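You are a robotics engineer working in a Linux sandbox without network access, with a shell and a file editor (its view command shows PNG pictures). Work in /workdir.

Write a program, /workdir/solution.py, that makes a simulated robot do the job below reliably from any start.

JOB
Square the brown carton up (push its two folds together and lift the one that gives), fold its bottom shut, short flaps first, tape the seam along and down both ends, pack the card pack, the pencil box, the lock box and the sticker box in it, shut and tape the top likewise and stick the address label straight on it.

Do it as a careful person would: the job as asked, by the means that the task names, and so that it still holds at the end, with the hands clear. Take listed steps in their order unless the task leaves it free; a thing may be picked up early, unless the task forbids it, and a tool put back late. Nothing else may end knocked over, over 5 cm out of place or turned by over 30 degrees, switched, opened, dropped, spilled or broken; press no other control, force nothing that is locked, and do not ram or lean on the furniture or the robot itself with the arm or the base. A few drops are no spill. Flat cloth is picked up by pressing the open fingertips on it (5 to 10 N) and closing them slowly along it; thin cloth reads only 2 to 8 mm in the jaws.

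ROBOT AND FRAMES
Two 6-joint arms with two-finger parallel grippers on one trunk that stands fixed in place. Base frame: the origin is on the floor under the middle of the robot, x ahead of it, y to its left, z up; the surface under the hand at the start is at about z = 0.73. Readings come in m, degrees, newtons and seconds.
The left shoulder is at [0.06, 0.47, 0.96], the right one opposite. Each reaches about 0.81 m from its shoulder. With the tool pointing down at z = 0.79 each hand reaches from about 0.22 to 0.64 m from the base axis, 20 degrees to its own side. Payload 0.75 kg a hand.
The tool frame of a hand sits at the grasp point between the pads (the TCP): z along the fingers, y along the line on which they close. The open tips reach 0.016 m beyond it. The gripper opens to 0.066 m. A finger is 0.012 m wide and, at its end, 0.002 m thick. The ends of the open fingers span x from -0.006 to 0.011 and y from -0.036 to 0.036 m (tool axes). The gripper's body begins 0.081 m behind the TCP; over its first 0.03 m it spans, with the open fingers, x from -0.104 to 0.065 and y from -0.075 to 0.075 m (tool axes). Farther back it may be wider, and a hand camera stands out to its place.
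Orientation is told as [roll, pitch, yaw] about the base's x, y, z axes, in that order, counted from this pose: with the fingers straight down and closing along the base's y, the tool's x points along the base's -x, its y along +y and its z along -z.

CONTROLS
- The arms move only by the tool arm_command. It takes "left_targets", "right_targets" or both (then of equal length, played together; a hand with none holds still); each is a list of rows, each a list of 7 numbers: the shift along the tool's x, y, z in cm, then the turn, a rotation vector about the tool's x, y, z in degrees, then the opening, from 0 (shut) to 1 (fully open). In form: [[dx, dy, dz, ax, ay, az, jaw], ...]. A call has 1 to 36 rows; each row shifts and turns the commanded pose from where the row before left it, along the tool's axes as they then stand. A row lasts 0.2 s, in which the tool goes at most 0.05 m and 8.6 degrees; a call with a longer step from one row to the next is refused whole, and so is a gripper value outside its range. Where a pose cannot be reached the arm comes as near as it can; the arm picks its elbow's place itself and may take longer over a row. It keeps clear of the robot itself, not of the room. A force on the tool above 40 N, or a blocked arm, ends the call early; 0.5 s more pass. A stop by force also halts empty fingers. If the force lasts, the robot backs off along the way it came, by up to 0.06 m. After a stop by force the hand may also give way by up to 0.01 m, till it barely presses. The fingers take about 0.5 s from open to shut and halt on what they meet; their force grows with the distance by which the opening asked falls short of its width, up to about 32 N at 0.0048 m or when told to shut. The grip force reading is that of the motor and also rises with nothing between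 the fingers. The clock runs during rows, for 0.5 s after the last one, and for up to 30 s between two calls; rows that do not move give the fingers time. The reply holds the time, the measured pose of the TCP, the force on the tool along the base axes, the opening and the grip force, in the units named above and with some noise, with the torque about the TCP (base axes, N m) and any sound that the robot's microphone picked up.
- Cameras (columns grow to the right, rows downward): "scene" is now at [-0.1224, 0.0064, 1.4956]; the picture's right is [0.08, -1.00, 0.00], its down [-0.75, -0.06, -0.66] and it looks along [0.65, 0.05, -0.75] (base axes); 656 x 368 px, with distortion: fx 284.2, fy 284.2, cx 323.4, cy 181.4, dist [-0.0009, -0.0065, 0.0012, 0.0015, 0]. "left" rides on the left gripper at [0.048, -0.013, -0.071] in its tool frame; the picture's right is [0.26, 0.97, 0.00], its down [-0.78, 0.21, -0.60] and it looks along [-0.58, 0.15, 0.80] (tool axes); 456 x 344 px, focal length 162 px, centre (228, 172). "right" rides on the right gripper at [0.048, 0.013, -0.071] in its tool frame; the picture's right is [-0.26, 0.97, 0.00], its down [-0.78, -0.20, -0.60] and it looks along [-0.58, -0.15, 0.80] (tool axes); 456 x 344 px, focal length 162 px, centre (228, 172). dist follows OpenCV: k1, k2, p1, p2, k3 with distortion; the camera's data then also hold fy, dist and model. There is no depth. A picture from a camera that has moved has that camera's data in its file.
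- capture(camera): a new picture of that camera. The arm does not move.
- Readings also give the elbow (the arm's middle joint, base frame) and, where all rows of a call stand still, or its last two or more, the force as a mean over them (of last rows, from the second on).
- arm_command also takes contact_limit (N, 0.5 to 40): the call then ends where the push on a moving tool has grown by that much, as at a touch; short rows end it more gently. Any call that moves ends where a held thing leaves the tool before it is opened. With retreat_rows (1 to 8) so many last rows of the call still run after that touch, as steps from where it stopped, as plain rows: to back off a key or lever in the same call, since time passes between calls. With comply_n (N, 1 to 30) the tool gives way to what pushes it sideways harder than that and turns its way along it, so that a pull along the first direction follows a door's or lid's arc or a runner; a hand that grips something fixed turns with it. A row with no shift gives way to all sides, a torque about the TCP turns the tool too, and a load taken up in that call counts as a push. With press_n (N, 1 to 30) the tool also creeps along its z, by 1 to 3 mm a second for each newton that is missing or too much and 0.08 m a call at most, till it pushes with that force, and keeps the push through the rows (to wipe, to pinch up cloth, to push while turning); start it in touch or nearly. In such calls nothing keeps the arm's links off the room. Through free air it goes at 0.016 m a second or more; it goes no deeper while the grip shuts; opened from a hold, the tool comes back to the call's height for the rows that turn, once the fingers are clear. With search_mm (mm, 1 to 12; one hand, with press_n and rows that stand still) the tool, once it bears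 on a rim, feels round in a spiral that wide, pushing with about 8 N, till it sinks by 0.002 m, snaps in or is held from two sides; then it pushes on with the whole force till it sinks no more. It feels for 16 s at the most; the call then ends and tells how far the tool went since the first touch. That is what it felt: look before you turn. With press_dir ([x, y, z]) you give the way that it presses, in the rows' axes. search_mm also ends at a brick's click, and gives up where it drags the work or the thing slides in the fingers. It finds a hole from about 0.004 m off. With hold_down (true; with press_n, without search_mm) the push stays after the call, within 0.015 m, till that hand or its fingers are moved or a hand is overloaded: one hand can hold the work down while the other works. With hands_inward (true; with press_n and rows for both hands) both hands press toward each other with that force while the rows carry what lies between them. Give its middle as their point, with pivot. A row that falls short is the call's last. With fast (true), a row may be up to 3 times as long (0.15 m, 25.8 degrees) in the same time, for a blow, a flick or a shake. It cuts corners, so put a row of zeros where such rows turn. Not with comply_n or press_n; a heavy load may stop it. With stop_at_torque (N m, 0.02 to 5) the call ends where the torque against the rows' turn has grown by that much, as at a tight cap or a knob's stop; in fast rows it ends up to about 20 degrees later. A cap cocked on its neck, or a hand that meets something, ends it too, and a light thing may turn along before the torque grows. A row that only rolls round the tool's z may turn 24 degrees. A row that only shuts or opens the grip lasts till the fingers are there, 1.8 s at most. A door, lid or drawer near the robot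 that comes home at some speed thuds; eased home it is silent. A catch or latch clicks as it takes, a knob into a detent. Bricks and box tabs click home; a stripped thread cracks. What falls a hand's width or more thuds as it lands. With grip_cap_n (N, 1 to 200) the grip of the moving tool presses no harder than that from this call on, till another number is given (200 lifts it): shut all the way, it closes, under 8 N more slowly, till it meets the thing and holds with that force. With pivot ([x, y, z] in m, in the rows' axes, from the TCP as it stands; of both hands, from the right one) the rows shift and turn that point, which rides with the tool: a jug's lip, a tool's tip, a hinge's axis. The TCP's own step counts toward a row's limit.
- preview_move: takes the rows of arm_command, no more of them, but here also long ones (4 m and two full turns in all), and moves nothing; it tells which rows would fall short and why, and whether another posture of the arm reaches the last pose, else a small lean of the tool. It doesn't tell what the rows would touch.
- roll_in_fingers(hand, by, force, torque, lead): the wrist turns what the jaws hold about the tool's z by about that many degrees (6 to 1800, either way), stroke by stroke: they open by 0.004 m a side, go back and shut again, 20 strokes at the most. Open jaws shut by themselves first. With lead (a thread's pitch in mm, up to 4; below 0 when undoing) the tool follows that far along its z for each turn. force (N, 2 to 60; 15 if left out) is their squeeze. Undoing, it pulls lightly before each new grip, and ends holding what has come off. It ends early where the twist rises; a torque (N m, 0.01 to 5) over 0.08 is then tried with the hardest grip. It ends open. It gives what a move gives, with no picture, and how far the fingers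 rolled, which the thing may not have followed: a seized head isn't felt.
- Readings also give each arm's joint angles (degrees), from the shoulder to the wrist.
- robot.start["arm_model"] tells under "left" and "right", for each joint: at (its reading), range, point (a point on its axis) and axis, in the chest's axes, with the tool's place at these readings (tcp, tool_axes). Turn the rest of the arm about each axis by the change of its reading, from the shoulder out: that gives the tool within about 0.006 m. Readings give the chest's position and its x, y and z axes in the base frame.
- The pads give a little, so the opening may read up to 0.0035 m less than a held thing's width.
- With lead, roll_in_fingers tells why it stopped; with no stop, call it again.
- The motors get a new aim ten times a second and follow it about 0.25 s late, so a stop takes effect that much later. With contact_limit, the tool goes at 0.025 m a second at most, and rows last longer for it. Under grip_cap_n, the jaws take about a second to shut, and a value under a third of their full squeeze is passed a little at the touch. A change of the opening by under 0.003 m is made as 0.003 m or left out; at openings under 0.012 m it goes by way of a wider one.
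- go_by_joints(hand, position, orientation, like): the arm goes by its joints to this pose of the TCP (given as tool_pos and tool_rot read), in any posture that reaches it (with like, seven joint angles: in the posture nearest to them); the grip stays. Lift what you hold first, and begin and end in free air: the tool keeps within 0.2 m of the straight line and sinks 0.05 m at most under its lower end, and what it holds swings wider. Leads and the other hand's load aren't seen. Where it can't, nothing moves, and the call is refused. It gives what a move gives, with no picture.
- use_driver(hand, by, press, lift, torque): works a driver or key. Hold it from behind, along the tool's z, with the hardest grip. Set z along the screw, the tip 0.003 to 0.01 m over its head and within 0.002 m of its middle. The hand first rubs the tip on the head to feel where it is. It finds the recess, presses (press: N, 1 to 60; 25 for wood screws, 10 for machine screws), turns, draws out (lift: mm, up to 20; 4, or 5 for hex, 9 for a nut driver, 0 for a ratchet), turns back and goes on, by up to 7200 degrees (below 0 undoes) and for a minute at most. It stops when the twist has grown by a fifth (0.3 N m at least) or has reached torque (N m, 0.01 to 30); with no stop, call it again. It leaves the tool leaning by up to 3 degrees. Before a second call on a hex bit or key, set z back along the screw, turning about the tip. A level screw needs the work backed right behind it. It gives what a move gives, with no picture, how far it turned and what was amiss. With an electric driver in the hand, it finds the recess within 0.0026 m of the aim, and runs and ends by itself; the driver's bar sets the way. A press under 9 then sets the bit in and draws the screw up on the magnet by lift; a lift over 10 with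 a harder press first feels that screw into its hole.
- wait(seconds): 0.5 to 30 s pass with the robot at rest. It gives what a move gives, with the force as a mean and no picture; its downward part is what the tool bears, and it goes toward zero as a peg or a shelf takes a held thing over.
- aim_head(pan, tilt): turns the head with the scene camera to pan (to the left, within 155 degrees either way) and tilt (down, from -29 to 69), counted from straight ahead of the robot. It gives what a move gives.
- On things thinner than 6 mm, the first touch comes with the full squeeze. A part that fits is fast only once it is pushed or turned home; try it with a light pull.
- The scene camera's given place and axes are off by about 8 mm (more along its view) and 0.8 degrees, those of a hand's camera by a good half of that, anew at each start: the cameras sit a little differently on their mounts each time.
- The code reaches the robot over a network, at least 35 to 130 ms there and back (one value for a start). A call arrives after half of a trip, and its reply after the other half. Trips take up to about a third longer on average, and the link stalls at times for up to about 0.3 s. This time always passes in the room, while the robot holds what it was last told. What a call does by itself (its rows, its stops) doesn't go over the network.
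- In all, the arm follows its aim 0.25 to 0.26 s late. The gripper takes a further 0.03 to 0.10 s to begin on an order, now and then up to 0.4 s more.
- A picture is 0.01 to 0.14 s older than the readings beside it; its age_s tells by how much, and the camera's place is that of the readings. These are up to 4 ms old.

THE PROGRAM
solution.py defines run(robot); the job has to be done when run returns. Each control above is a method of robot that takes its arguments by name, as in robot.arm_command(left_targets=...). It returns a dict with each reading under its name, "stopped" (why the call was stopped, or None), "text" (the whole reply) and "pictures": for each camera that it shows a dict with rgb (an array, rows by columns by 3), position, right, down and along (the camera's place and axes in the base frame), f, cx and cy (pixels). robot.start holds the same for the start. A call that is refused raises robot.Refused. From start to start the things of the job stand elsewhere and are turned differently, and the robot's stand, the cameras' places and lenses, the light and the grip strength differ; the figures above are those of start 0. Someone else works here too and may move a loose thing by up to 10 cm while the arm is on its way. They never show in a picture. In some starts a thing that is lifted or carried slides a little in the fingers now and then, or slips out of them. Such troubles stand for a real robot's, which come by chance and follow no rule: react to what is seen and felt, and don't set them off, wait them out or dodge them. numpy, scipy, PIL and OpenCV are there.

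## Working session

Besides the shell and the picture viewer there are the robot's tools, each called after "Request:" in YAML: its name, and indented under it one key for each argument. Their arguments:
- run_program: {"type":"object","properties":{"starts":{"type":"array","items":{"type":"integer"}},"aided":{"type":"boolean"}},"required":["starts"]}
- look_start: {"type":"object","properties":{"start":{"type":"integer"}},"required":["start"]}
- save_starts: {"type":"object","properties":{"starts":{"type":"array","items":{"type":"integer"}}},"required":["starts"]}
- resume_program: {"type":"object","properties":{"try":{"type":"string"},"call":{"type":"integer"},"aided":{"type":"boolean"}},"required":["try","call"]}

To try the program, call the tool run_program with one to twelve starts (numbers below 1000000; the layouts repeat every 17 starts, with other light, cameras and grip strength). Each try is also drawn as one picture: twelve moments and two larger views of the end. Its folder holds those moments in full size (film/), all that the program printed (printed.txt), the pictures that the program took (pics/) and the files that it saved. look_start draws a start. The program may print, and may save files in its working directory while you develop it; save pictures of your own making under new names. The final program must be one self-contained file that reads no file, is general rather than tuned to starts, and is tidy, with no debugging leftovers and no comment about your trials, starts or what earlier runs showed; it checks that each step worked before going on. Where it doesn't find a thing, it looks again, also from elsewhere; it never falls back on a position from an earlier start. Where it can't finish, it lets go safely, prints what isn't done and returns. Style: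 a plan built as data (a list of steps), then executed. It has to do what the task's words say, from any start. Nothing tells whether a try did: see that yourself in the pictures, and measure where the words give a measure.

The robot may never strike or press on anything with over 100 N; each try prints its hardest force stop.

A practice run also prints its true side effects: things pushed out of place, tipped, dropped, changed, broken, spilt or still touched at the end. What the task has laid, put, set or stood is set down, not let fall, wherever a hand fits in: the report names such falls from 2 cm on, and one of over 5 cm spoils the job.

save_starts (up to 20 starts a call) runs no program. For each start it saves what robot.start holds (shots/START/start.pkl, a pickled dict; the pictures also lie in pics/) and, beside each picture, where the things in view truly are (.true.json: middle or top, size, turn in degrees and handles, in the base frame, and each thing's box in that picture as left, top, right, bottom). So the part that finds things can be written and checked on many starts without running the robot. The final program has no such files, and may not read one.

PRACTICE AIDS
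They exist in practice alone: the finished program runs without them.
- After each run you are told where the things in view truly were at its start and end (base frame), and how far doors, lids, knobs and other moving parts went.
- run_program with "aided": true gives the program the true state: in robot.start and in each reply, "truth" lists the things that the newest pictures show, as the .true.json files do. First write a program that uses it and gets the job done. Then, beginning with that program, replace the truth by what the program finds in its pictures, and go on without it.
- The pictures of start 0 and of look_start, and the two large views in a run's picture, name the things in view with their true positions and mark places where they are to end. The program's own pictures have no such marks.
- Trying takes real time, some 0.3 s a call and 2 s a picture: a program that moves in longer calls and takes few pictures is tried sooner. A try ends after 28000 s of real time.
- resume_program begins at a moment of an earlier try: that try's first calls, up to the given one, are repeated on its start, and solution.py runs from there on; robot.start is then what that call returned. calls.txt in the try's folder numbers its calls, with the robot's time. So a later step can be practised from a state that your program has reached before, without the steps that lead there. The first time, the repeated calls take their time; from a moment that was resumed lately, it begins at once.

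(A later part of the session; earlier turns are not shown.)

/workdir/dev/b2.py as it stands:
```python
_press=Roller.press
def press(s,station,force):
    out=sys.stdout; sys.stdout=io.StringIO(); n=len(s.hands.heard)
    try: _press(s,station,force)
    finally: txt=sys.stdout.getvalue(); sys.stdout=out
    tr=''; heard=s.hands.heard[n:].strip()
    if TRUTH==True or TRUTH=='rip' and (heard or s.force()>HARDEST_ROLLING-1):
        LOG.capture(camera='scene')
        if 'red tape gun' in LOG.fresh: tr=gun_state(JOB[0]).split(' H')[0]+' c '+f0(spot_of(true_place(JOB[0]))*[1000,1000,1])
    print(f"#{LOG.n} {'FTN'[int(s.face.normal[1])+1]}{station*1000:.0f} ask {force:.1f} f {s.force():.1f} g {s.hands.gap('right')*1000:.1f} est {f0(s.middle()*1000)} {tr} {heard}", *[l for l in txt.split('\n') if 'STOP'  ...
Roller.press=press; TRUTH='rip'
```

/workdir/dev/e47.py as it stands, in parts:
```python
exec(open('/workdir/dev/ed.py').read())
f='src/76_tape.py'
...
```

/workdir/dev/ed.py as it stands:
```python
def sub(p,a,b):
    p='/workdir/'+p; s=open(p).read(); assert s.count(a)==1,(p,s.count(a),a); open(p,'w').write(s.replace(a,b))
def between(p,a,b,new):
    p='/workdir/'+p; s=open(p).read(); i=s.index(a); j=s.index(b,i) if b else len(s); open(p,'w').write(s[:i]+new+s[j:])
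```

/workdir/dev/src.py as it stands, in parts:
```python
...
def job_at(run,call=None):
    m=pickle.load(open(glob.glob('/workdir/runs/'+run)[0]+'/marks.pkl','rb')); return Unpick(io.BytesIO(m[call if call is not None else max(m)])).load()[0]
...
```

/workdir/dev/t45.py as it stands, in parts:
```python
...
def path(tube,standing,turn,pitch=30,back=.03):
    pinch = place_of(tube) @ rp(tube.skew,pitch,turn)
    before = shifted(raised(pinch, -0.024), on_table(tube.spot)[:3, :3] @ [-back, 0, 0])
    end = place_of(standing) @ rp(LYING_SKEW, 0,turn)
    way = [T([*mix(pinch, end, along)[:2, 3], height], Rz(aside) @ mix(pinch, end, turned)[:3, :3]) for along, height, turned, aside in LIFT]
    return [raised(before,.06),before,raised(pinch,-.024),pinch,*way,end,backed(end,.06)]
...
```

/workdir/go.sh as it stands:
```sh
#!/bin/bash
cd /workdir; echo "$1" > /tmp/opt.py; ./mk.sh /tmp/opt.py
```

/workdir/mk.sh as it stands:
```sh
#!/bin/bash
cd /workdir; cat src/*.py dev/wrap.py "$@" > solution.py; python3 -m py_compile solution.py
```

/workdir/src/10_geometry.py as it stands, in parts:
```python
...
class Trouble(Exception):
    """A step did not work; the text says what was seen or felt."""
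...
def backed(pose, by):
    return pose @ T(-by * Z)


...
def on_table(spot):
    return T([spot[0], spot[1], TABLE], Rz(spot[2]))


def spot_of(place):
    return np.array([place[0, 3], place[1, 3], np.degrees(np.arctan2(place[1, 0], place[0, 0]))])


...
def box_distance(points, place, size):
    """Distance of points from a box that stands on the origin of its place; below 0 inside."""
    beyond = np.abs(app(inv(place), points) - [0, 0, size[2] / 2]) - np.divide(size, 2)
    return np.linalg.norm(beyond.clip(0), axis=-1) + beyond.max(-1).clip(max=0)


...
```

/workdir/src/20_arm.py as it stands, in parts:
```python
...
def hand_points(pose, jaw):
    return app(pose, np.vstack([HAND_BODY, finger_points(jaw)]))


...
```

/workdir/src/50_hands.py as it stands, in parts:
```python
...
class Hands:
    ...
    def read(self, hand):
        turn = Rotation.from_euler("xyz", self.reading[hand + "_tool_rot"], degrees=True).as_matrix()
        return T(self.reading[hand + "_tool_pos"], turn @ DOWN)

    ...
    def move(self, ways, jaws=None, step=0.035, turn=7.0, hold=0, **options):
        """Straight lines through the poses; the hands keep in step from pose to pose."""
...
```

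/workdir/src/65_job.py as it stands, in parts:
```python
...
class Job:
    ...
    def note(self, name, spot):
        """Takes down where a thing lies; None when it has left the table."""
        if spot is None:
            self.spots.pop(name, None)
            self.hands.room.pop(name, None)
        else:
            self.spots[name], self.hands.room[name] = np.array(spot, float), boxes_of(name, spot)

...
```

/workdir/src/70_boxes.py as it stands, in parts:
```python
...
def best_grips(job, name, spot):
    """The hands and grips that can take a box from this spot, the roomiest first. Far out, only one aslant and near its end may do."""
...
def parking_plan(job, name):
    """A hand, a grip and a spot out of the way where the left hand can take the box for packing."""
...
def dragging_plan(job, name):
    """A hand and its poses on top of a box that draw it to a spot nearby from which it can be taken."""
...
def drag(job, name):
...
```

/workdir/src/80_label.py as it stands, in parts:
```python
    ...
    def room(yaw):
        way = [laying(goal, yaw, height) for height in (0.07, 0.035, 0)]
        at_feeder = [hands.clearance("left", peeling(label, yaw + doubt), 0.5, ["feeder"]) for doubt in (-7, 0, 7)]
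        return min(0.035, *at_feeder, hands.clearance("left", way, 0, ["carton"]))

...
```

```bash
cd /workdir && cat src/65_job.py src/70_boxes.py
```

```text
# ---------------------------------------------------------------- what is known of the table

THINGS = ("flat", "gun", "feeder", *ITEMS)
UNSEEN = {"things": [(on_table([0.45, 0, 0]), (0.56, 1.4, 0.08))], "leaflet": [(on_table([0.7, -0.2, 0]), (0.22, 0.6, 0.3))]}


class Job:
    def __init__(self, robot):
        self.hands = Hands(robot)
        self.hands.room = dict(UNSEEN)
        self.spots, self.chosen = {}, {}
        self.creased = self.held_shut = self.taped = False  # how far the carton's upper side has got
        self.maybe = []  # the states in which a trouble may leave the carton
        self.table = self.carton = self.carried = self.gun_home = self.gun_hold = self.label_yaw = None

    def note(self, name, spot):
        """Takes down where a thing lies; None when it has left the table."""
        if spot is None:
            self.spots.pop(name, None)
            self.hands.room.pop(name, None)
        else:
            self.spots[name], self.hands.room[name] = np.array(spot, float), boxes_of(name, spot)

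    def note_carton(self, carton=None, **changes):
        self.carton = (carton or self.carton)._replace(**changes)
        self.hands.room["carton"] = [carton_box(self.carton)]

    def outlooks(self, *free):
        """Sets of views: from where the cameras are, then with the free hands at other places."""
        yield [self.hands.view(name) for name in ("scene", *free)]
        for k in (None, 1, 3, 5):
            try:
                self.hands.travel({hand: pose_at(hand, REST[hand] if k is None else SURVEY[hand][k]) for hand in free})
            except Trouble:
                continue
            yield [self.hands.view(name) for name in ("scene", *free)]

    def look_for(self, name, *free):
        """A thing that turns up far from where it was has to be seen there twice."""
        last = self.spots.get(name)
        expected = [] if last is None else [(last, 0.14)]
        for views in self.outlooks(*free):
            spot = find(views, name, last)
            if spot is not None:
                if any(np.linalg.norm((spot - other)[:2]) < within for other, within in expected):
                    self.note(name, spot)
                    return spot
                expected.append((spot, 0.025))
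        raise Trouble(f"the {name} is nowhere to be seen")

    def sight(self, hand, name):
        """The place in which a hand will meet a thing, as its camera sees it from close by. A box may have tumbled onto another side."""
        view, spot, item = self.hands.view(hand), self.spots[name], ITEMS.get(name)
        fit = lambda shape, turn=0: Fit([view], lambda values: shape(values[:3]), [*spot[:2], spot[2] + turn, 0], (0.008, 0.008, 4, 0.005),
                                        lambda values: [raised(view.place, values[3])])
        merit = lambda fit: fit.score * (fit.seen + 2) / max(fit.seen + 0.5, 6)
        best = fit(partial(shape_of, name))
        for size, turn in itertools.product(item.ways_to_lie(), range(0, 180, 15)) if item and merit(best) < 0.8 else ():
            other = fit(lambda spot: box_shape(on_table(spot), size), turn)
            if merit(other) > max(0.83, merit(best)):
                best, item.size = other, size
        if merit(best) < 0.65:
            return on_table(self.look_for(name, hand))
        self.note(name, best.values[:3])
        return raised(on_table(best.values[:3]), -best.values[3])

    def see_carton(self, *cameras, **doubts):
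        return self.fit_carton([self.hands.view(name) for name in ("scene", *cameras)], **doubts)

    def fit_carton(self, views, **doubts):
        """Makes the carton's last state more exact; False if it isn't there."""
        score, carton = carton_fit(views, self.carton, **doubts)
        if score > 0.4:
            self.note_carton(carton)
        return score > 0.4

    def confirm_carton(self):
        """For the moment before a touch: the carton may have been moved while the hands were on their way."""
        if carton_fit([self.hands.view("scene")], self.carton, 0.004, 2, 4)[0] < 0.4:
            raise Trouble("the carton is not where it was")

    def find_carton(self, *states):
        """Looks for the carton all round where it was, in its last state or one of these."""
        views = [self.hands.view(name) for name in ("scene", *SIDE)]
        steps = np.arange(-5, 6) * 0.035
        guesses = [state._replace(spot=np.add(state.spot, move)) for state in (self.carton, *states)
                   for move in itertools.product(steps, steps, range(-60, 61, 20))]
        far = lambda carton: np.linalg.norm((carton.spot - self.carton.spot) / (1, 1, 500))
        guesses.sort(key=lambda carton: 0.4 * far(carton) - views[0].share(views[0].smooth, panels_of(carton)))
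        fittest = lambda fits: max(fits, key=lambda fit: fit[0])
        fits = [carton_fit(views[:1], carton, 0.016, 5, 12) for carton in (self.carton, *states, *guesses[:50])]
        best = fittest(carton_fit(views, carton, 0.006, 4, 8) for _, carton in sorted(fits, key=lambda fit: -fit[0])[:6])
        for state, move in itertools.product((self.carton, *states), ((0, 0), (0.04, 0), (-0.04, 0), (0, 0.04), (0, -0.04))):
            best = fittest([best, carton_fit(views, state._replace(spot=best[1].spot + [*move, 0]), 0.016, 5, 12)])
        for flap, angle in itertools.product((0, 2, 1, 3), (-25, 0, 25, 50, 70)):
            score, bent = carton_fit(views, best[1]._replace(flaps=np.where(np.arange(4) == flap, angle, best[1].flaps)), 0.004, 2, 8)
            best = (score, bent) if score > best[0] + 0.03 else best
        if best[0] < 0.45:
            raise Trouble("the carton is nowhere to be seen")
        self.note_carton(best[1]._replace(flaps=SHUT) if self.taped else best[1])

    def on_top(self, points):
        """How far points keep inside the table's edge."""
        return (app(inv(self.table), points)[:, :2] * [1, -1]).min()

    def room_at(self, drawn, spot):
        """The room that a sketch laid at a spot leaves to each thing and to the robot's own limits."""
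        place = on_table(spot)
        points = app(place, drawn.points)
        room = {name: min(box_distance(points, *box).min() for box in self.hands.room[name]) for name in self.spots if name != "flat"}
        room["reach"] = 0.003 * min(self.hands.spare(hand, place @ pose) for hand, pose in drawn.poses)
        room["robot"] = min(off_the_robot(hand_points(place @ pose, 1)) for _, pose in drawn.poses) + 0.012
        room["table"] = self.on_top(app(place, drawn.feet))
        return room

    def merit(self, drawn, spot):
        """Up to 2 cm of room counts; a box that has to be moved aside costs a little."""
        room = self.room_at(drawn, spot)
        fixed = np.minimum([value for name, value in room.items() if name not in ITEMS], 0.02)
        return fixed.min() + 0.1 * fixed.sum() - 0.0015 * sum(room.get(name, 1) < 0.012 for name in ITEMS)

    def choose(self, stage, xs, ys, turns, cost=lambda spot: 0):
        spots = map(np.array, itertools.product(xs, ys, turns))
        self.chosen[stage] = max(spots, key=lambda spot: self.merit(SKETCHES[stage], spot) - cost(spot))

    def reserved(self):
        """Points that the coming stages will take up, down at the small boxes' height."""
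        coming = self.chosen if not self.carton or self.carton.lying else ("working", "packing")
        places = [(on_table(self.chosen[stage]), SKETCHES[stage]) for stage in coming]
        if "flat" in self.spots:
            places.append((mix(on_table(self.spots["flat"]), on_table(self.chosen["popping"]), 0.5), sketch([], [box_points(FLAT_MIDDLE, FLAT_SIZE)], None)))
        return np.vstack([app(place, drawn.points[drawn.points[:, 2] < 0.055]) for place, drawn in places])


def survey(job):
    """Finds all things, and tunes the arms and cameras to them."""
    hands = job.hands
    hands.call("aim_head", pan=-6, tilt=50)
    hands.rest()
    views = [hands.view("scene")]
    for stations in zip(*SURVEY.values()):
        hands.travel({hand: pose_at(hand, joints) for hand, joints in zip(SIDE, stations)})
        views += [hands.view(hand) for hand in SIDE]
    spots = {name: spot for name in THINGS for spot in [find(views[:1], name)] if spot is not None}
    spots = tune(hands, views, spots)
    job.table = find_table(views[0])
    spots.update(feeder=find(views[:1], "feeder"), leaflet=find_leaflet(views[0]))
    for name in THINGS:
        if spots.get(name) is None:
            spots[name] = job.look_for(name, *SIDE)
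    hands.room = {"leaflet": UNSEEN["leaflet"]} if spots["leaflet"] is None else {}
    for name, spot in spots.items():
        job.note(name, spot)


# ---------------------------------------------------------------- picking and placing the small boxes

def jaw_for(name):
    return min(1.0, (ITEMS[name].size[1] + 0.018) / WIDE_OPEN)


def turns_of(name):
    size = ITEMS[name].size
    return (0, 90, 180, 270) if size[0] == size[1] else (0, 180)


def grip_room(job, name, hand, pose):
    """The room that a hand has round this grip of a box, and on its way out; up to 12 mm counts."""
    hands = job.hands
    if hands.spare(hand, pose) < 3:
        return -1.0
    return min(0.012, hands.clearance(hand, [pose, backed(pose, 0.02), backed(pose, 0.045)], jaw_for(name), (name,)))


def packing_way(hands, place, name, grip):
    """The left hand's poses with a box over the carton, between its flaps, and at its place in it."""
    y, under = STACKS[name]
    stack = stack_place(place, y, ITEMS[under].size[2] if under else 0)
    inside = stack @ T(turn=Rz(180 - spot_of(grip)[2])) @ grip
    return [hands.hovering("left", shifted(inside, 0.008 * stack[:3, 0]), TABLE + 0.2 - inside[2, 3]), raised(inside, 0.05), inside]


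def packing_grip(job, name, spot):
    """A nearly upright grip of the left hand that leaves the hand's body in the middle of the carton; None if there is none."""
    stands = job.carton and job.carton.height == ON_BOTTOM
    carton = job.carton if stands else Carton(job.chosen["packing"], 0.0, (SPREAD, 0, SPREAD, 0), ON_BOTTOM)
    for pitch in (6, 10, 3, 15, 0):
        along = min(abs(STACKS[name][0]) - 0.0195 - 0.0016 * pitch, 0.02, ITEMS[name].size[0] / 2 - 0.013)
        for grip in (item_grip(turn, pitch, along) for turn in turns_of(name)):
            pose = on_table(spot) @ grip
            if grip_room(job, name, "left", pose) > 0.008 and box_distance(hand_points(pose, 1), *carton_box(carton)).min() > 0.008:
                if min(job.hands.spare("left", pose) for pose in packing_way(job.hands, place_of(carton), name, grip)) > (0 if stands else -4):
                    return grip


def comes_down(hands, hand, pose):
    """Lowers the open fingers round a box; False if one of them lands on it."""
    for back in (0.008, 0):
        hands.move({hand: backed(pose, back)}, step=0.008)
        if (hands.at(hand) - hands.aim[hand])[2, 3] > 0.006 and hands.force(hand)[2] > 6:
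            return False
    return True


def take(job, name, choose):
    """Picks a box up; choose gives the hand and the grip for its spot."""
    hands = job.hands
    job.look_for(name, "left")
    for _ in range(5):
        spot, size = job.spots[name], ITEMS[name].size
        hand, grip, *more = choose()
        hands.rest(OTHER[hand])
        hands.travel({hand: hands.hovering(hand, backed(on_table(spot) @ grip, 0.045), 0.02)}, {hand: jaw_for(name)})
        pose = job.sight(hand, name)
        turn = wrap(job.spots[name][2] - spot[2], 360 / len(turns_of(name)))
        if np.linalg.norm(job.spots[name][:2] - spot[:2]) > 0.012 or abs(turn) > 10 or ITEMS[name].size != size:
            continue
        pose = pose @ T(turn=Rz(spot[2] + turn - job.spots[name][2])) @ grip
        hands.travel({hand: backed(pose, 0.04)}, ignore=(name,))
        hands.settle(hand)
        if comes_down(hands, hand, pose):
            hands.settle(hand, within=0.003)
            hands.grip({hand: 0}, 12)
        if not hands.jaw[hand] and abs(hands.gap(hand) - ITEMS[name].size[1] + 0.002) < 0.004:
            job.carried = (hand, name, pose, job.spots[name])
            job.note(name, None)
            hands.load[hand] = Load(0.8, np.zeros(3), box_points(inv(grip), ITEMS[name].size))
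            hands.move({hand: [raised(pose, 0.006), raised(backed(pose, 0.04), 0.006)]}, step=0.015)
            return hand, grip, *more
        hands.grip({hand: jaw_for(name)})
        hands.move({hand: backed(pose, 0.05)}, step=0.015)
    raise Trouble(f"the {name} would not be gripped")


def still_holding(job, hand, name):
    if job.hands.gap(hand) < ITEMS[name].size[1] - 0.012:
        job.hands.load[hand] = NO_LOAD
        raise Trouble(f"the {name} has slipped out of the fingers")


def set_down(job, hand, name, pose):
    """Lowers a held box from just over its place until it bears on something, and lets go."""
    hands = job.hands
    still_holding(job, hand, name)
    hands.settle(hand)
    hands.move({hand: pressing(hand, raised(pose, -0.002), -4 * Z)}, step=0.008)
    hands.load[hand], job.carried = NO_LOAD, None
    hands.grip({hand: jaw_for(name)})


def best_grips(job, name, spot):
    """The hands and grips that can take a box from this spot, the roomiest first. Far out, only one aslant and near its end may do."""
    usual = (0,), (0, 15, -15, 30, -30, 42, -42), (0,) if ITEMS[name].size[0] < 0.08 else (0, 0.02, -0.02), (0.005,)
    stretched = (0, 8, -8), (36, -36, 44, -44, 52, -52), np.array([1, -1]) * (ITEMS[name].size[0] / 2 - 0.015), (0.009,)
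    for choices in (usual, stretched):
        grips = [(hand, item_grip(turn + skew, pitch, along, height), abs(pitch) + 200 * abs(along) + abs(skew))
                 for hand in SIDE for turn in turns_of(name) for skew, pitch, along, height in itertools.product(*choices)]
        rated = [(grip_room(job, name, hand, on_table(spot) @ grip) - 0.00002 * cost, hand, grip) for hand, grip, cost in grips]
        found = [(hand, grip) for room, hand, grip in sorted(rated, key=lambda entry: -entry[0]) if room > 0.002]
        if found:
            break
    return found


def gap_round(job, name, spot):
    """How far a box at this spot keeps from the other things."""
    outline = box_points(on_table(spot), ITEMS[name].size, 0.025)
    return min(box_distance(outline, *box).min() for other, boxes in job.hands.room.items() if other != name for box in boxes)


def parking_plan(job, name):
    """A hand, a grip and a spot out of the way where the left hand can take the box for packing."""
    grips, size = best_grips(job, name, job.spots[name]), ITEMS[name].size

    def free_spots(xs, ys, reserved):
        merits = []
        for spot in map(np.array, itertools.product(xs, ys, (0, 30, 60, 90, 120, 150))):
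            inside = job.on_top(rectangle(on_table(spot), size))
            if inside > 0.012 and box_distance(reserved, on_table(spot), size).min() > 0.016:
                gap = gap_round(job, name, spot)
                if gap > 0.016:
                    merits.append((min(gap, 0.026) + 0.3 * min(inside, 0.09) + 0.02 * spot[1] - 0.03 * max(gap - 0.04, 0), spot))
        return [spot for _, spot in sorted(merits, key=lambda pair: -pair[0])]

    areas = ((np.arange(0.24, 0.62, 0.015), np.arange(0.08, 0.46, 0.015), job.reserved()),
             (np.arange(0.26, 0.46, 0.02), np.arange(-0.06, 0.14, 0.02), np.zeros((1, 3))))
    for area in areas if grips else ():
        for spot in free_spots(*area)[:150]:
            if packing_grip(job, name, spot) is not None or area is areas[1] and any(hand == "left" for hand, _ in best_grips(job, name, spot)):
                for hand, grip in grips[:12]:
                    for turn in (0, 180):
                        if grip_room(job, name, hand, on_table(spot + [0, 0, turn]) @ grip) > 0.01:
                            return hand, grip, spot + [0, 0, turn]
    raise Trouble(f"there is no grip and no free place for the {name}")


def put_down(job, hand, name, pose, spot):
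    hands = job.hands
    hands.travel({hand: raised(pose, 0.02)})
    set_down(job, hand, name, pose)
    job.note(name, spot)
    hands.move({hand: backed(pose, 0.05)}, step=0.02)
    hands.rest(hand)


def dragging_plan(job, name):
    """A hand and its poses on top of a box that draw it to a spot nearby from which it can be taken."""
    hands, here, size = job.hands, job.spots[name], ITEMS[name].size
    touches = [(hand, tip([*here[:2], TABLE + size[2]], Rz(turn) @ Ry(pitch) @ DOWN))
               for hand in SIDE for pitch in (0, 15, -15, 30, -30, 40, -40) for turn in range(0, 360, 20)]
    touches = [(hand, pose) for hand, pose in touches if hands.clearance(hand, [raised(pose, -0.005), raised(pose, 0.03)], 0.4, [name]) > 0.012]
    least = min(gap_round(job, name, here) - 0.002, 0.008)
    for far, angle in itertools.product((0.04, 0.06, 0.09, 0.12), range(0, 360, 30)):
        by = far * Rz(angle)[:, 0]
        free = all(gap_round(job, name, here + by * share) > least for share in shares(4)) and job.on_top(rectangle(on_table(here + by), size)) > 0
        if free and touches and all(best_grips(job, name, here + by * share) for share in (1, 0.7)):
            room = lambda touch: min(0.025, hands.clearance(touch[0], [touch[1], shifted(touch[1], by)], 0.4, [name])) - 0.02 * touch[1][2, 2]
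            hand, pose = max(touches, key=room)
            if hands.clearance(hand, [pose, shifted(pose, by)], 0.4, [name]) > 0.012:
                return hand, pose, by
    raise Trouble(f"there is no grip for the {name} and no room to draw it")


def drag(job, name):
    hands = job.hands
    job.look_for(name, "left")
    hand, pose, by = dragging_plan(job, name)
    hands.rest(OTHER[hand])
    hands.travel({hand: raised(pose, 0.03)}, {hand: 0.4})
    hands.settle(hand)
    hands.move({hand: [pose, pressing(hand, pose, -7 * Z), pressing(hand, shifted(pose, by), 3 * unit(by) - 7 * Z)]}, step=0.008)
    hands.move({hand: raised(hands.at(hand), 0.04)}, step=0.015)
    job.note(name, job.spots[name] + by)
    hands.rest(hand)
    job.look_for(name, "left")


def park(job, name):
    if not best_grips(job, name, job.spots[name]):
        drag(job, name)
    if in_the_way(job, name):
        hand, grip, spot = take(job, name, lambda: parking_plan(job, name))
        put_down(job, hand, name, on_table(spot) @ grip, spot)


def parkable(job, name):
    try:
        return bool((parking_plan if best_grips(job, name, job.spots[name]) else dragging_plan)(job, name))
    except Trouble:
        return False


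def in_the_way(job, name):
    """2 if a box lies where the carton and the hands will be, 1 if it lies where it cannot be taken for packing, else 0."""
    return 2 if box_distance(job.reserved(), *job.hands.room[name][0]).min() < 0.01 else int(packing_grip(job, name, job.spots[name]) is None)


def make_room(job):
    """Moves the small boxes aside that lie where the carton and the hands will be."""
    job.hands.rest()
    views = [job.hands.view("scene")]
    for name in ITEMS:
        spot = find(views, name)
        if name not in job.spots or spot is not None and np.linalg.norm((spot - job.spots[name])[:2]) > 0.025:
            job.look_for(name, *SIDE)
    for _ in range(8):
        awkward = sorted(((in_the_way(job, name), job.spots[name][1], name) for name in ITEMS), reverse=True)
        name = next((name for need, _, name in awkward if need and parkable(job, name)), None)
        if name is None:
            break
        park(job, name)
    if any(box_distance(job.reserved(), *job.hands.room[name][0]).min() < 0.001 for name in ITEMS):
        raise Trouble("the small boxes could not be moved out of the way")
```

```bash
cd /workdir && grep -n "feeder" src/40_things.py | cut -c1-220; cat > dev/t51.py <<'E'
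import sys,time; sys.path.insert(0,'/workdir/dev')
from src import *
run='135_start86'; job=job_at(run,108)
job.note('feeder',job.spots['feeder'])
t=time.time()
print(len(best_grips(job,'sticker box',job.spots['sticker box'])))
try:
    hand,grip,spot=parking_plan(job,'sticker box'); pose=on_table(job.spots['sticker box'])@grip; print(hand,grip.round(2),spot)
    for b in job.hands.room['feeder']:
        d=box_distance(hand_points(pose,1),*b); print(spot_of(b[0]),b[1],d.min())
except Trouble as e: print(e)
try: print(dragging_plan(job,'sticker box'))
except Trouble as e: print(e)
print(time.time()-t)
E
python3 dev/t51.py 2>&1 | tail -30
```

```text
59:def feeder_shape(place):
60:    """The feeder; its x leads away from the label that sticks out of it."""
89:    return {"flat": flat_shape, "feeder": feeder_shape, "gun": lambda at: gun_shape(raised(at, GUN_HEIGHT))}[name](place)
181:def find_feeder(views):
208:    if name == "feeder":
209:        return find_feeder(views)
268:    if name == "feeder":
8
left [[-0.   -1.   -0.    0.  ]
 [-0.87  0.   -0.5   0.01]
 [ 0.5   0.   -0.87  0.02]
 [ 0.    0.    0.    1.  ]] [0.465 0.14  0.   ]
[ 0.654  0.068 12.   ] (0.118, 0.12, 0.075) 0.0026131011265996817
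[ 0.602  0.057 12.   ] (0.06, 0.076, 0.02) 0.005149598671771241
('left', array([[ 0.908, -0.342,  0.243,  0.531],
       [-0.33 , -0.94 , -0.089,  0.089],
       [ 0.259,  0.   , -0.966,  0.773],
       [ 0.   ,  0.   ,  0.   ,  1.   ]]), array([0.  , 0.04, 0.  ]))
1.1115293502807617
```

```bash
cd /workdir && cat > /tmp/e.py <<'E'
exec(open('/workdir/dev/ed.py').read())
sub('src/70_boxes.py','''        hands.move({hand: backed(pose, 0.05)}, step=0.015)
    raise Trouble(f"the {name} would not be gripped")''','''        hands.move({hand: backed(pose, 0.05)}, step=0.015)
    job.missed = name
    raise Trouble(f"the {name} would not be gripped")''')
sub('src/70_boxes.py','''    if not best_grips(job, name, job.spots[name]):
        drag(job, name)''','''    if job.missed == name or not best_grips(job, name, job.spots[name]):
        job.missed = None
        drag(job, name)''')
sub('src/65_job.py','''self.table = self.carton = self.carried = self.gun_home''','''self.table = self.carton = self.carried = self.missed = self.gun_home''')
E
python3 /tmp/e.py; cat src/90_plan.py; cat src/76_tape.py
```

```text
# ---------------------------------------------------------------- the plan

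Step = namedtuple("Step", "name action back", defaults=(0,))  # after a trouble the work goes on from so many steps back
PLAN = [
    Step("look over the table", survey),
    Step("choose where to work", choose_spots),
    Step("make room", make_room),
    Step("bring the flat carton into reach", slide_flat),
    Step("square the carton up", square_up, 1),
    Step("stand it bottom up", stand_up),
    Step("fold the bottom's short flaps", fold_short_flaps),
    Step("fold the bottom's long flaps", fold_long_flaps, 1),
    Step("take the tape gun", take_gun),
    Step("tape the bottom", tape),
    Step("put the gun back", put_gun_back),
    Step("check the bottom's strip", check_tape, 3),
    Step("keep the room free", make_room),
    Step("turn the carton over", turn_over),
    Step("spread its long flaps", spread_flaps),
    *(Step("pack the " + name, partial(pack, name=name)) for name in ITEMS),
    Step("fold the top's short flaps", fold_short_flaps),
    Step("fold the top's long flaps", fold_long_flaps, 1),
    Step("take the tape gun again", take_gun),
    Step("tape the top", tape),
    Step("put the gun away", put_gun_back),
    Step("check the top's strip", check_tape, 3),
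    Step("take the label", take_label),
    Step("stick the label on", stick_label, 1),
    Step("rub the label down", rub_label),
]
TRIES = 5


def come_clear(job):
    """A box in a hand goes back to its place. The empty hands draw back, but for a left hand that keeps the flaps shut or has the label."""
    hands = job.hands
    if job.carried and hands.load[job.carried[0]].weight:
        with suppress(Trouble, hands.robot.Refused):
            put_down(job, *job.carried)
    engaged = {"left": job.held_shut or job.label_yaw is not None, "right": False}
    free = [hand for hand in SIDE if not hands.load[hand].weight and not engaged[hand]]
    busy = [hand for hand in free if apart(hands.at(hand), pose_at(hand, REST[hand]))[0] > 0.03]
    if busy:
        with suppress(Trouble, hands.robot.Refused):
            hands.move({hand: hands.at(hand) for hand in busy}, {hand: max(hands.jaw[hand], 0.4) for hand in busy}, hold=2)
            steep = {hand: abs(hands.at(hand)[2, 2]) for hand in busy}
            hands.move({hand: hands.hovering(hand, backed(hands.at(hand), 0.04 * steep[hand]), 0.07 - 0.05 * steep[hand]) for hand in busy}, step=0.012)
    for hand in busy:
        with suppress(Trouble, hands.robot.Refused):
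            hands.rest(hand)


def recover(job):
    come_clear(job)
    if job.carton and not job.held_shut:
        with suppress(Trouble):
            job.find_carton(*job.maybe)


def carry_out(job, at=0):
    """Works through the plan; gives the steps that are not done."""
    troubles = [0] * len(PLAN)
    while at < len(PLAN):
        try:
            PLAN[at].action(job)
            at += 1
        except Exception as trouble:
            print(f"Trouble in the step '{PLAN[at].name}': {trouble}")
            troubles[at] += 1
            if troubles[at] == TRIES:
                break
            recover(job)
            at -= PLAN[at].back
    return PLAN[at:]


def let_go(job):
    """Leaves the table with empty hands."""
    if job.gun_home is not None and job.hands.load["right"].weight == GUN_WEIGHT:
        with suppress(Trouble, job.hands.robot.Refused):
            put_gun_back(job)
    job.held_shut = False
    come_clear(job)


def run(robot):
    job = Job(robot)
    undone = carry_out(job)
    let_go(job)
    print("Not done: " + "; ".join(step.name for step in undone) if undone else "The job is done.")
# ---------------------------------------------------------------- taping

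GUN_WEIGHT, GUN_MIDDLE = 4.0, np.array([0.03, -0.01, 0])
SAGGING_GRIP = 18  # lifted with so little squeeze, the gun sags till its handle's tail rests against the hand
ROLLING_FORCE, HARDEST_ROLLING, END_WALL = 5.8, 8.5, HALF_LONG + BOARD
Face = namedtuple("Face", "normal level along raises play")  # raises: the handle's angle along the face; play: how far the jaws may give
FAR_WALL = Face(-Y, END_WALL, Z, ((0, 0.04), (81, 77)), 0.001)
TOP = Face(Z, LID, Y, ((-0.1, 0.03, 0.1), (56, 52, 40)), 0.002)
NEAR_WALL = Face(Y, END_WALL, Z, ((-0.01, 0.04), (36, 31)), 0.0026)
DRIFT = (-0.045, 0.045, 0.07, 0.11), (0, 0.005, 0.005, 0.002)  # along the seam: how far the loaded wrist lets the roller drift to the right
SEAM, TAIL = np.linspace(-0.099, 0.099, 12), LID - np.array([0.013, 0.035, 0.056])


def hold_gun(job, hold):
    job.gun_hold = hold
    job.hands.load["right"] = Load(GUN_WEIGHT, app(inv(hold), GUN_MIDDLE), app(inv(hold), GUN_POINTS))


def lying_grip(hands, place):
    """The grip on the lying gun that keeps the wrist farthest from its stops."""
    grips = {roll: raised(place, GUN_HEIGHT) @ gun_grip(roll) for roll in (0, 3, -3, 6, -6)}
    spare = lambda grip: min(8, *(hands.spare("right", raised(grip, up)) for up in (0, 0.04, 0.08)))
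    return grips[max(grips, key=lambda roll: spare(grips[roll]) - 0.3 * abs(roll))]


def take_gun(job):
    hands = job.hands
    if hands.load["right"].weight:
        return
    for _ in range(5):
        spot = job.spots["gun"] if "gun" in job.spots else job.look_for("gun", "right")
        hands.travel({"right": raised(lying_grip(hands, on_table(spot)), 0.075)}, {"right": 1})
        place = job.sight("right", "gun")
        grip = lying_grip(hands, place)
        if (apart(hands.aim["right"], raised(grip, 0.075)) > (0.022, 12)).any():
            continue
        hands.move({"right": raised(grip, 0.045)}, step=0.02)
        hands.settle("right")
        hands.move({"right": grip}, step=0.012)
        hands.grip({"right": 0}, SAGGING_GRIP)
        if abs(hands.gap("right") - HANDLE[1][1]) < 0.003:
            hold_gun(job, GUN_HANGING)
            job.gun_home = place if job.gun_home is None else job.gun_home
            job.note("gun", None)
            with suppress(Slipped):
                hands.move({"right": raised(grip, 0.045)}, step=0.012)
                hands.grip({"right": 0})
                return hands.move({"right": raised(grip, 0.08)}, step=0.012)
        hands.grip({"right": 1})
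        hands.move({"right": raised(grip, 0.075)}, step=0.02)
    raise Trouble("the tape gun would not be gripped")


def put_gun_back(job):
    hands = job.hands
    take_gun(job)
    grip = lying_grip(hands, job.gun_home)
    hands.travel({"right": raised(grip, 0.1)})
    hands.settle("right", within=0.003)
    hands.move({"right": raised(grip, 0.012)}, step=0.012)
    hands.load["right"] = NO_LOAD
    hands.move({"right": pressing("right", grip, -2 * Z)}, step=0.005)
    hands.grip({"right": 1})
    hands.move({"right": raised(grip, 0.075)}, step=0.02)
    job.note("gun", spot_of(job.gun_home))
    job.sight("right", "gun")


def see_gun_in_hand(job):
    """Takes down how the gun sits in the fingers; gives how far the arm has to aim aside for it to run on the seam."""
    hands = job.hands
    gun = lambda values: hands.at("right") @ inv(nudged(job.gun_hold, values))
    seat = Fit([hands.view("right")], lambda values: roll_shape(gun(values), 30), np.zeros(6), [0.005, 0.001, 0.005, 1.5, 8, 0.8])
    if seat.score < 0.3 or not -0.003 < hands.gap("right") - HANDLE[1][1] < 0.012:
        raise Trouble("the tape gun does not sit in the hand as it should")
    error = Fit([hands.view("scene")], lambda shift: roll_shape(shifted(gun(seat.values), shift)), np.zeros(3), [0.006] * 3)
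    hold_gun(job, nudged(job.gun_hold, seat.values))
    return 0.001 - error.values @ place_of(job.carton)[:3, 0] * (error.score > 0.35)


class Roller:
    """Rolls the gun over the carton with a steady force, which the wrist's moment tells."""

    def __init__(self, job, aside=0.0):
        self.hands, self.place, self.seat, self.aside = job.hands, place_of(job.carton), job.gun_hold, aside
        self.gap, self.face, self.steer = job.hands.gap("right"), FAR_WALL, np.zeros(3)
        self.touches = []  # how far off its face the roller has seemed to be while it pressed on

    def allow(self, by):
        """For this arm the carton lies that much farther along the seam than it is seen."""
        self.place = self.place @ T(by * Y)

    def moment(self):
        arm = self.hands.at("right")[:3, :3] @ self.hands.load["right"].middle
        return (self.hands.moment("right") - np.cross(arm, -GUN_WEIGHT * Z)) @ self.place[:3, 0]

    def hold(self):
        """Under load the handle turns between the fingers, and prises them apart."""
        turn = np.interp(self.hands.gap("right") - self.gap, (0, 0.0012, 0.0035, 0.006), (0, 7, 13.5, 19))
        return T(self.seat[:3, 3], rotm(Ry(-24) @ Z * turn * (1 if self.face is NEAR_WALL else -1)) @ self.seat[:3, :3])

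    def middle(self):
        return app(inv(self.place) @ self.hands.at("right") @ inv(self.hold()), ROLLER)

    def force(self):
        return self.moment() / np.cross(self.middle() - app(inv(self.place), self.hands.at("right")[:3, 3]), self.face.normal)[0]

    def off(self):
        return self.middle() @ self.face.normal - self.face.level - ROLLER_RADIUS

    def point(self, face, station, off=0.0):
        point = (face.level + ROLLER_RADIUS + off) * face.normal + station * face.along
        return point + (self.aside + np.interp(point[1], *DRIFT)) * X

    def pose(self, face, station, off, more=0.0):
        """The hand's pose with the roller this far off a face and the handle raised so much more than usual."""
        x, y, z = self.point(face, station, off) + self.steer
        return gun_at(self.place, y, z, np.interp(station, *face.raises) + more, x) @ self.hold()

    def press(self, station, force):
        face = self.face
        push, roller = -force * self.place[:3, :3] @ face.normal, app(inv(self.hold()), ROLLER)
        pose = self.pose(face, station, np.clip(self.off(), -0.014, 0.02))
        self.hands.move({"right": pressing("right", pose, push, roller)}, step=0.008, turn=4)
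        miss = (self.point(face, station) - self.middle()) * (1 - np.abs(face.normal))
        self.steer = np.clip(self.steer + 0.4 * miss, -0.01, 0.01)

    def roll(self, face, stations):
        """Presses on at each station until tape is heard to come off the roll, or it is as hard as the carton and the jaws bear."""
        self.face, self.steer, asked = face, self.steer * X, 4.0
        for station in stations:
            since = len(self.hands.heard)
            for _ in range(8):
                self.press(station, asked)
                felt, ripped = self.force(), "rip" in self.hands.heard[since:]
                strain = self.hands.gap("right") - self.gap - face.play
                most = np.interp(strain, (-0.0005, 0, 0.0006, 0.0016), (1, 0, 0, -1.5))
                asked = np.clip(asked + np.clip(0.6 * ((ROLLING_FORCE if ripped else HARDEST_ROLLING) - felt), -2, most), 3, 11)
                self.touches += [self.off()] * bool(felt > 3.5 or ripped)
                if face is TOP and station > 0.07 and felt < 2.5 and self.off() < -0.0075:
                    self.allow(self.middle()[1] - END_WALL - 0.006)  # it has run over the edge
                    break
                if self.off() < (-0.016 if face is TOP else -0.026):
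                    raise Trouble("the carton has given way under the roller")
                if ripped or (felt > HARDEST_ROLLING - 1 or strain > 0) and abs(self.middle() @ face.along - station) < 0.007:
                    break
        self.steer = self.steer * X

    def begin(self, face, stations):
        """Tape comes off the roll only along the seam's line: where little or none is heard, the run is made again farther to a side."""
        for aside in self.aside + np.array([0, 0.015, -0.015]):
            if aside != self.aside:
                lifted, self.aside, self.touches = self.pose(face, stations[-1], 0.012), aside, []
                self.hands.move({"right": [lifted, self.pose(face, stations[0], 0.01)]}, step=0.01, turn=4)
            since = len(self.hands.heard)
            self.roll(face, stations)
            if self.hands.heard[since:].count("rip") >= 2:
                return
        raise Trouble("no tape comes off the roll")


def brace(job, x, y, face):
    """The left hand holds the carton down, and against the roller's push on this face."""
    place = place_of(job.carton)
    job.hands.move({"left": pressing("left", holding(place, x, y), 2.5 * place[:3, :3] @ face.normal - 16 * Z)}, step=0.01)


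def tape(job):
    hands = job.hands
    take_gun(job)
    if not job.held_shut:
        hands.travel({"left": holding(place_of(job.carton), -0.018, 0.04, 0.03)}, {"left": AJAR})
    hands.travel({"right": raised(Roller(job).pose(FAR_WALL, TAIL[1], 0.025), 0.08)})
    aside = see_gun_in_hand(job)
    if not job.see_carton(shift=0.006, flaps=1):
        job.find_carton()
    if not job.held_shut or apart(hands.at("left"), holding(place_of(job.carton), -0.018, 0.04))[0] > 0.018:
        hold_down(job, -0.018, 0.04)
    job.held_shut = True
    roller = Roller(job, aside)
    hands.move({"right": [raised(roller.pose(FAR_WALL, TAIL[1], 0.025), 0.08), roller.pose(FAR_WALL, TAIL[1], 0.012)]}, step=0.02)
    hands.settle("right", within=0.003)
    brace(job, -0.018, 0.04, FAR_WALL)
    roller.begin(FAR_WALL, TAIL[[1, 2, 1, 0]])
    hands.move({"right": [roller.pose(FAR_WALL, TAIL[0], 0.012), roller.pose(FAR_WALL, LID + 0.03, 0.01)]}, step=0.01, turn=4)
    brace(job, -0.018, 0.04, TOP)
    aside = see_gun_in_hand(job) + roller.aside - aside
    job.see_carton(shift=0.004, flaps=1)
    early, roller = np.clip(np.mean(roller.touches[:2] or [0.0]), -0.004, 0.011), Roller(job, aside)
    roller.allow(-early - 0.001)
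    hands.move({"right": roller.pose(TOP, SEAM[0], 0.008)}, step=0.01, turn=4)
    roller.begin(TOP, SEAM[:5])
    hold_down(job, 0.052, 0.06)
    roller.allow(0.002)
    roller.roll(TOP, SEAM[5:])
    hands.move({"right": [roller.pose(TOP, END_WALL, 0.005), roller.pose(NEAR_WALL, LID + 0.016, 0.008), roller.pose(NEAR_WALL, TAIL[0], 0.01)]}, step=0.01, turn=4)
    hold_down(job, 0.0, 0.04)
    brace(job, 0.0, 0.04, NEAR_WALL)
    roller.roll(NEAR_WALL, TAIL)
    hands.move({"right": [roller.pose(NEAR_WALL, TAIL[1], 0.025, 10), roller.pose(NEAR_WALL, LID + 0.08, 0.03, 25)]}, step=0.012)
    job.held_shut, job.taped, job.maybe = False, True, []
    hands.move({"left": holding(place_of(job.carton), 0.01, 0.04, 0.06)})
    hands.rest("left")


def bare_spots(views, place, face, stations):
    """How many places along a face are seen, and in no picture redder or glossier than the card beside them."""
    middles = face.level * face.normal + np.outer(stations, face.along)
    points = app(place, middles[:, None] + np.outer((-0.046, -0.012, 0.012, 0.046), X))
    seen, taped = np.zeros((2, len(stations)), bool)
    for view in views:
        if unit(app(inv(place), view.place[:3, 3]) - middles.mean(0)) @ face.normal > 0.25:
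            pixels = view.pixels(points)
            free = view.sample(view.free, pixels) > 0.9
            shown = free[:, 1:3].all(1) & free[:, ::3].any(1)
            tones, beside = view.sample(view.tones, pixels), free[:, ::3, None] + 1e-6
            lighter, redder, _ = (tones[:, 1:3].mean(1) - (tones[:, ::3] * beside).sum(1) / beside.sum(1)).T
            seen, taped = seen | shown, taped | shown & (redder + lighter.clip(0) > 0.1)
    return int((seen & ~taped).sum())


def check_tape(job):
    hands, place = job.hands, place_of(job.carton)
    hands.look_at("right", app(place, [0, -END_WALL, TAIL[1]]), -place[:3, 1])
    views = [hands.view(name) for name in ("scene", *SIDE)]
    if not job.fit_carton(views, flaps=0.5):
        raise Trouble("the carton is not where it was")
    tail = LID - np.array([0.012, 0.03, 0.048])
    bare = [bare_spots(views, place_of(job.carton), *strip) for strip in ((FAR_WALL, tail), (TOP, 0.96 * SEAM), (NEAR_WALL, tail))]
    hands.rest("right")
    if any(bare):
        raise Trouble(f"the strip has bare places (far end, seam, near end: {bare})")
```

```bash
cd /workdir && ./go.sh "$(cat dev/b2.py)" && python3 dev/t28.py 2>&1 | tail -2 | cut -c1-200; python3 -c "import ast;ast.parse(open('solution.py').read())"; tail -5 solution.py | cut -c1-200
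```

```text
[ 0.481 -0.617 -6.346]
-80
    if TRUTH==True or TRUTH=='rip' and (heard or s.force()>HARDEST_ROLLING-1):
        LOG.capture(camera='scene')
        if 'red tape gun' in LOG.fresh: tr=gun_state(JOB[0]).split(' H')[0]+' c '+f0(spot_of(true_place(JOB[0]))*[1000,1000,1])
    print(f"#{LOG.n} {'FTN'[int(s.face.normal[1])+1]}{station*1000:.0f} ask {force:.1f} f {s.force():.1f} g {s.hands.gap('right')*1000:.1f} est {f0(s.middle()*1000)} {tr} {heard}", *[l for l in txt.sp
Roller.press=press; TRUTH='rip'
```

Request:
run_program:
  starts: [97,98,99,100,101,102,103,104,105,106,107,108]
  aided: true

```text
start 97: the program ran to its end; ended at 890 s after 542 calls; force stops 0; side effects: none; picture: runs/144_start97/film.png
truly, at the start (base frame, m): brown carton middle [0.387, -0.075, 0.732], turned -90.0 degrees; card pack middle [0.282, 0.125, 0.742], turned -87.0 degrees; brown carton inside top [0.347, -0.075, 0.808], turned -90.0 degrees; pencil box middle [0.469, 0.301, 0.739], turned 163.0 degrees; lock box middle [0.365, 0.3, 0.746], turned 152.0 degrees; sticker box middle [0.468, 0.176, 0.744], turned 128.0 degrees; address label middle [0.53, 0.16, 0.806], turned -90.0 degrees; brown carton front bottom flap middle [0.303, -0.075, 0.732], turned to 0.0 degrees (shut 90.0, open 0.0); brown carton left bottom flap middle [0.307, -0.045, 0.738], turned to 0.0 degrees (shut 90.0, open 0.0); brown carton back bottom flap middle [0.303, -0.225, 0.741], turned to 0.0 degrees (shut 90.0, open 0.0); brown carton left wall middle [0.387, -0.045, 0.738], turned to 2.0 degrees (shut 90.0, open 0.0); brown carton back wall middle [0.387, -0.225, 0.741], turned to 178.0 degrees (shut 90.0, open 0.0); brown carton left top flap middle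 [0.467, -0.045, 0.738], turned to 0.0 degrees (shut 90.0, open 0.0); brown carton front top flap middle [0.471, -0.075, 0.732], turned to 0.0 degrees (shut 90.0, open 0.0); brown carton back top flap middle [0.471, -0.225, 0.741], turned to 0.0 degrees (shut 90.0, open 0.0); label feeder middle [0.583, 0.16, 0.767], turned -90.0 degrees
truly, at the end (base frame, m): brown carton middle [0.405, 0.009, 0.777], turned -34.0 degrees; address label middle [0.38, -0.027, 0.826], turned -125.0 degrees; red tape gun middle [0.415, -0.474, 0.759], turned 12.0 degrees; brown carton back top flap middle [0.346, -0.09, 0.823], turned to 90.2 degrees (shut 90.0, open 0.0); brown carton back wall middle [0.325, -0.122, 0.777], turned to 92.6 degrees (shut 90.0, open 0.0); brown carton right top flap middle [0.421, -0.096, 0.819], turned to 90.0 degrees (shut 90.0, open 0.0); brown carton right wall middle [0.453, -0.116, 0.777], turned to 87.4 degrees (shut 90.0, open 0.0); brown carton front top flap middle [0.384, -0.022, 0.823], turned to 90.3 degrees (shut 90.0, open 0.0); brown carton left top flap middle [0.309, -0.016, 0.819], turned to 90.0 degrees (shut 90.0, open 0.0); label feeder middle [0.583, 0.16, 0.767], turned -90.0 degrees; brown carton left wall middle [0.276, 0.003, 0.777], turned to 87.4 degrees (shut 90.0, open 0.0)
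truly, parts that move: brown carton front bottom flap turns from 90 (shut) to 0 (open) degrees: 0 at the start, -12.4 to 90.3 on the way, 90 at the end; brown carton left bottom flap turns from 90 (shut) to 0 (open) degrees: 0 at the start, -2.4 to 109.8 on the way, 89.7 at the end; brown carton back bottom flap turns from 90 (shut) to 0 (open) degrees: 0 at the start, -13.6 to 90.3 on the way, 90 at the end; brown carton left wall turns from 90 (shut) to 0 (open) degrees: 2 at the start, 2 to 135 on the way, 87.4 at the end; brown carton back wall turns from 90 (shut) to 0 (open) degrees: 178 at the start, 45 to 178 on the way, 92.6 at the end; brown carton left top flap turns from 90 (shut) to 0 (open) degrees: 0 at the start, -2.4 to 110.2 on the way, 90 at the end; brown carton front top flap turns from 90 (shut) to 0 (open) degrees: 0 at the start, -58.4 to 90.3 on the way, 90.3 at the end; brown carton back top flap turns from 90 (shut) to 0 (open) degrees: 0 at the start, -55.7 to 90.2 on the way, 90.2 at the end

start 98: the program ran to its end; ended at 984 s after 582 calls; force stops 0; side effects: none; picture: runs/144_start98/film.png
truly, at the start (base frame, m): brown carton middle [0.345, -0.176, 0.732], turned -77.0 degrees; card pack middle [0.321, 0.012, 0.742], turned -82.0 degrees; brown carton inside top [0.306, -0.185, 0.808], turned -77.0 degrees; pencil box middle [0.429, 0.049, 0.739], turned 82.0 degrees; lock box middle [0.369, 0.176, 0.746], turned -16.0 degrees; sticker box middle [0.507, 0.195, 0.744], turned -141.0 degrees; address label middle [0.527, 0.013, 0.806], turned -66.0 degrees; label feeder middle [0.576, 0.034, 0.767], turned -66.0 degrees; brown carton left wall middle [0.338, -0.146, 0.738], turned to 2.0 degrees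 (shut 90.0, open 0.0); brown carton left bottom flap middle [0.26, -0.164, 0.738], turned to 0.0 degrees (shut 90.0, open 0.0); brown carton front bottom flap middle [0.263, -0.195, 0.732], turned to 0.0 degrees (shut 90.0, open 0.0); brown carton left top flap middle [0.416, -0.128, 0.738], turned to 0.0 degrees (shut 90.0, open 0.0); brown carton front top flap middle [0.426, -0.157, 0.732], turned to 0.0 degrees (shut 90.0, open 0.0); brown carton back wall middle [0.378, -0.322, 0.741], turned to 178.0 degrees (shut 90.0, open 0.0); brown carton back bottom flap middle [0.297, -0.341, 0.741], turned to 0.0 degrees (shut 90.0, open 0.0); brown carton back top flap middle [0.46, -0.303, 0.741], turned to 0.0 degrees (shut 90.0, open 0.0)
truly, at the end (base frame, m): brown carton middle [0.427, -0.027, 0.777], turned -34.0 degrees; address label middle [0.402, -0.067, 0.825], turned -124.0 degrees; brown carton back top flap middle [0.369, -0.127, 0.823], turned to 90.2 degrees (shut 90.0, open 0.0); brown carton back wall middle [0.348, -0.159, 0.777], turned to 92.6 degrees (shut 90.0, open 0.0); brown carton right top flap middle [0.444, -0.133, 0.819], turned to 90.0 degrees (shut 90.0, open 0.0); brown carton right wall middle [0.476, -0.152, 0.777], turned to 87.4 degrees (shut 90.0, open 0.0); red tape gun middle [0.475, -0.563, 0.759], turned 24.0 degrees; brown carton front top flap middle [0.406, -0.059, 0.823], turned to 90.3 degrees (shut 90.0, open 0.0); brown carton left top flap middle [0.331, -0.054, 0.819], turned to 90.0 degrees (shut 90.0, open 0.0); brown carton left wall middle [0.299, -0.034, 0.777], turned to 87.4 degrees (shut 90.0, open 0.0)
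truly, parts that move: brown carton left wall turns from 90 (shut) to 0 (open) degrees: 2 at the start, 2 to 135 on the way, 87.4 at the end; brown carton left bottom flap turns from 90 (shut) to 0 (open) degrees: 0 at the start, -1.5 to 108.9 on the way, 89.7 at the end; brown carton front bottom flap turns from 90 (shut) to 0 (open) degrees: 0 at the start, -12.6 to 90.3 on the way, 90 at the end; brown carton left top flap turns from 90 (shut) to 0 (open) degrees: 0 at the start, -4.3 to 110.4 on the way, 90 at the end; brown carton front top flap turns from 90 (shut) to 0 (open) degrees: 0 at the start, -58 to 90.3 on the way, 90.3 at the end; brown carton back wall turns from 90 (shut) to 0 (open) degrees: 178 at the start, 45 to 178 on the way, 92.6 at the end; brown carton back bottom flap turns from 90 (shut) to 0 (open) degrees: 0 at the start, -11.5 to 90.3 on the way, 90 at the end; brown carton back top flap turns from 90 (shut) to 0 (open) degrees: 0 at the start, -56.4 to 90.3 on the way, 90.2 at the end

start 99: the program ran to its end; ended at 874 s after 546 calls; force stops 0; side effects: none; picture: runs/144_start99/film.png
truly, at the start (base frame, m): card pack middle [0.382, 0.125, 0.742], turned -87.0 degrees; brown carton inside top [0.447, -0.075, 0.808], turned -90.0 degrees; pencil box middle [0.55, 0.074, 0.739], turned -6.0 degrees; lock box middle [0.482, 0.229, 0.746], turned 33.0 degrees; sticker box middle [0.477, 0.318, 0.744], turned -27.0 degrees; address label middle [0.63, 0.16, 0.806], turned -90.0 degrees; brown carton left bottom flap middle [0.407, -0.045, 0.738], turned to 0.0 degrees (shut 90.0, open 0.0); brown carton front bottom flap middle [0.403, -0.075, 0.732], turned to 0.0 degrees (shut 90.0, open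 0.0); brown carton back bottom flap middle [0.403, -0.225, 0.741], turned to 0.0 degrees (shut 90.0, open 0.0); brown carton left wall middle [0.487, -0.045, 0.738], turned to 2.0 degrees (shut 90.0, open 0.0); brown carton back wall middle [0.487, -0.225, 0.741], turned to 178.0 degrees (shut 90.0, open 0.0); brown carton left top flap middle [0.567, -0.045, 0.738], turned to 0.0 degrees (shut 90.0, open 0.0); brown carton front top flap middle [0.571, -0.075, 0.732], turned to 0.0 degrees (shut 90.0, open 0.0); brown carton back top flap middle [0.571, -0.225, 0.741], turned to 0.0 degrees (shut 90.0, open 0.0); label feeder middle [0.683, 0.16, 0.767], turned -90.0 degrees
truly, at the end (base frame, m): brown carton middle [0.441, -0.03, 0.777], turned -40.0 degrees; address label middle [0.417, -0.061, 0.825], turned -130.0 degrees; brown carton back top flap middle [0.371, -0.122, 0.823], turned to 90.2 degrees (shut 90.0, open 0.0); brown carton right top flap middle [0.445, -0.136, 0.819], turned to 90.0 degrees (shut 90.0, open 0.0); brown carton back wall middle [0.347, -0.151, 0.777], turned to 92.6 degrees (shut 90.0, open 0.0); red tape gun middle [0.508, -0.473, 0.759], turned 12.0 degrees; brown carton right wall middle [0.475, -0.16, 0.777], turned to 87.4 degrees (shut 90.0, open 0.0); brown carton front top flap middle [0.417, -0.059, 0.823], turned to 90.3 degrees (shut 90.0, open 0.0); brown carton left top flap middle [0.343, -0.045, 0.819], turned to 90.0 degrees (shut 90.0, open 0.0); brown carton left wall middle [0.313, -0.021, 0.777], turned to 87.4 degrees (shut 90.0, open 0.0)
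truly, parts that move: brown carton left bottom flap turns from 90 (shut) to 0 (open) degrees: 0 at the start, -3 to 111.9 on the way, 89.7 at the end; brown carton front bottom flap turns from 90 (shut) to 0 (open) degrees: 0 at the start, -11.7 to 90.3 on the way, 90 at the end; brown carton back bottom flap turns from 90 (shut) to 0 (open) degrees: 0 at the start, -11.4 to 90.3 on the way, 90 at the end; brown carton left wall turns from 90 (shut) to 0 (open) degrees: 2 at the start, 2 to 135 on the way, 87.4 at the end; brown carton back wall turns from 90 (shut) to 0 (open) degrees: 178 at the start, 45 to 178 on the way, 92.6 at the end; brown carton left top flap turns from 90 (shut) to 0 (open) degrees: 0 at the start, -2.1 to 109.5 on the way, 90 at the end; brown carton front top flap turns from 90 (shut) to 0 (open) degrees: 0 at the start, -59.7 to 90.4 on the way, 90.3 at the end; brown carton back top flap turns from 90 (shut) to 0 (open) degrees: 0 at the start, -59.2 to 90.3 on the way, 90.2 at the end

start 100: the program ran to its end; ended at 1011 s after 615 calls; force stops 0; side effects: none; picture: runs/144_start100/film.png
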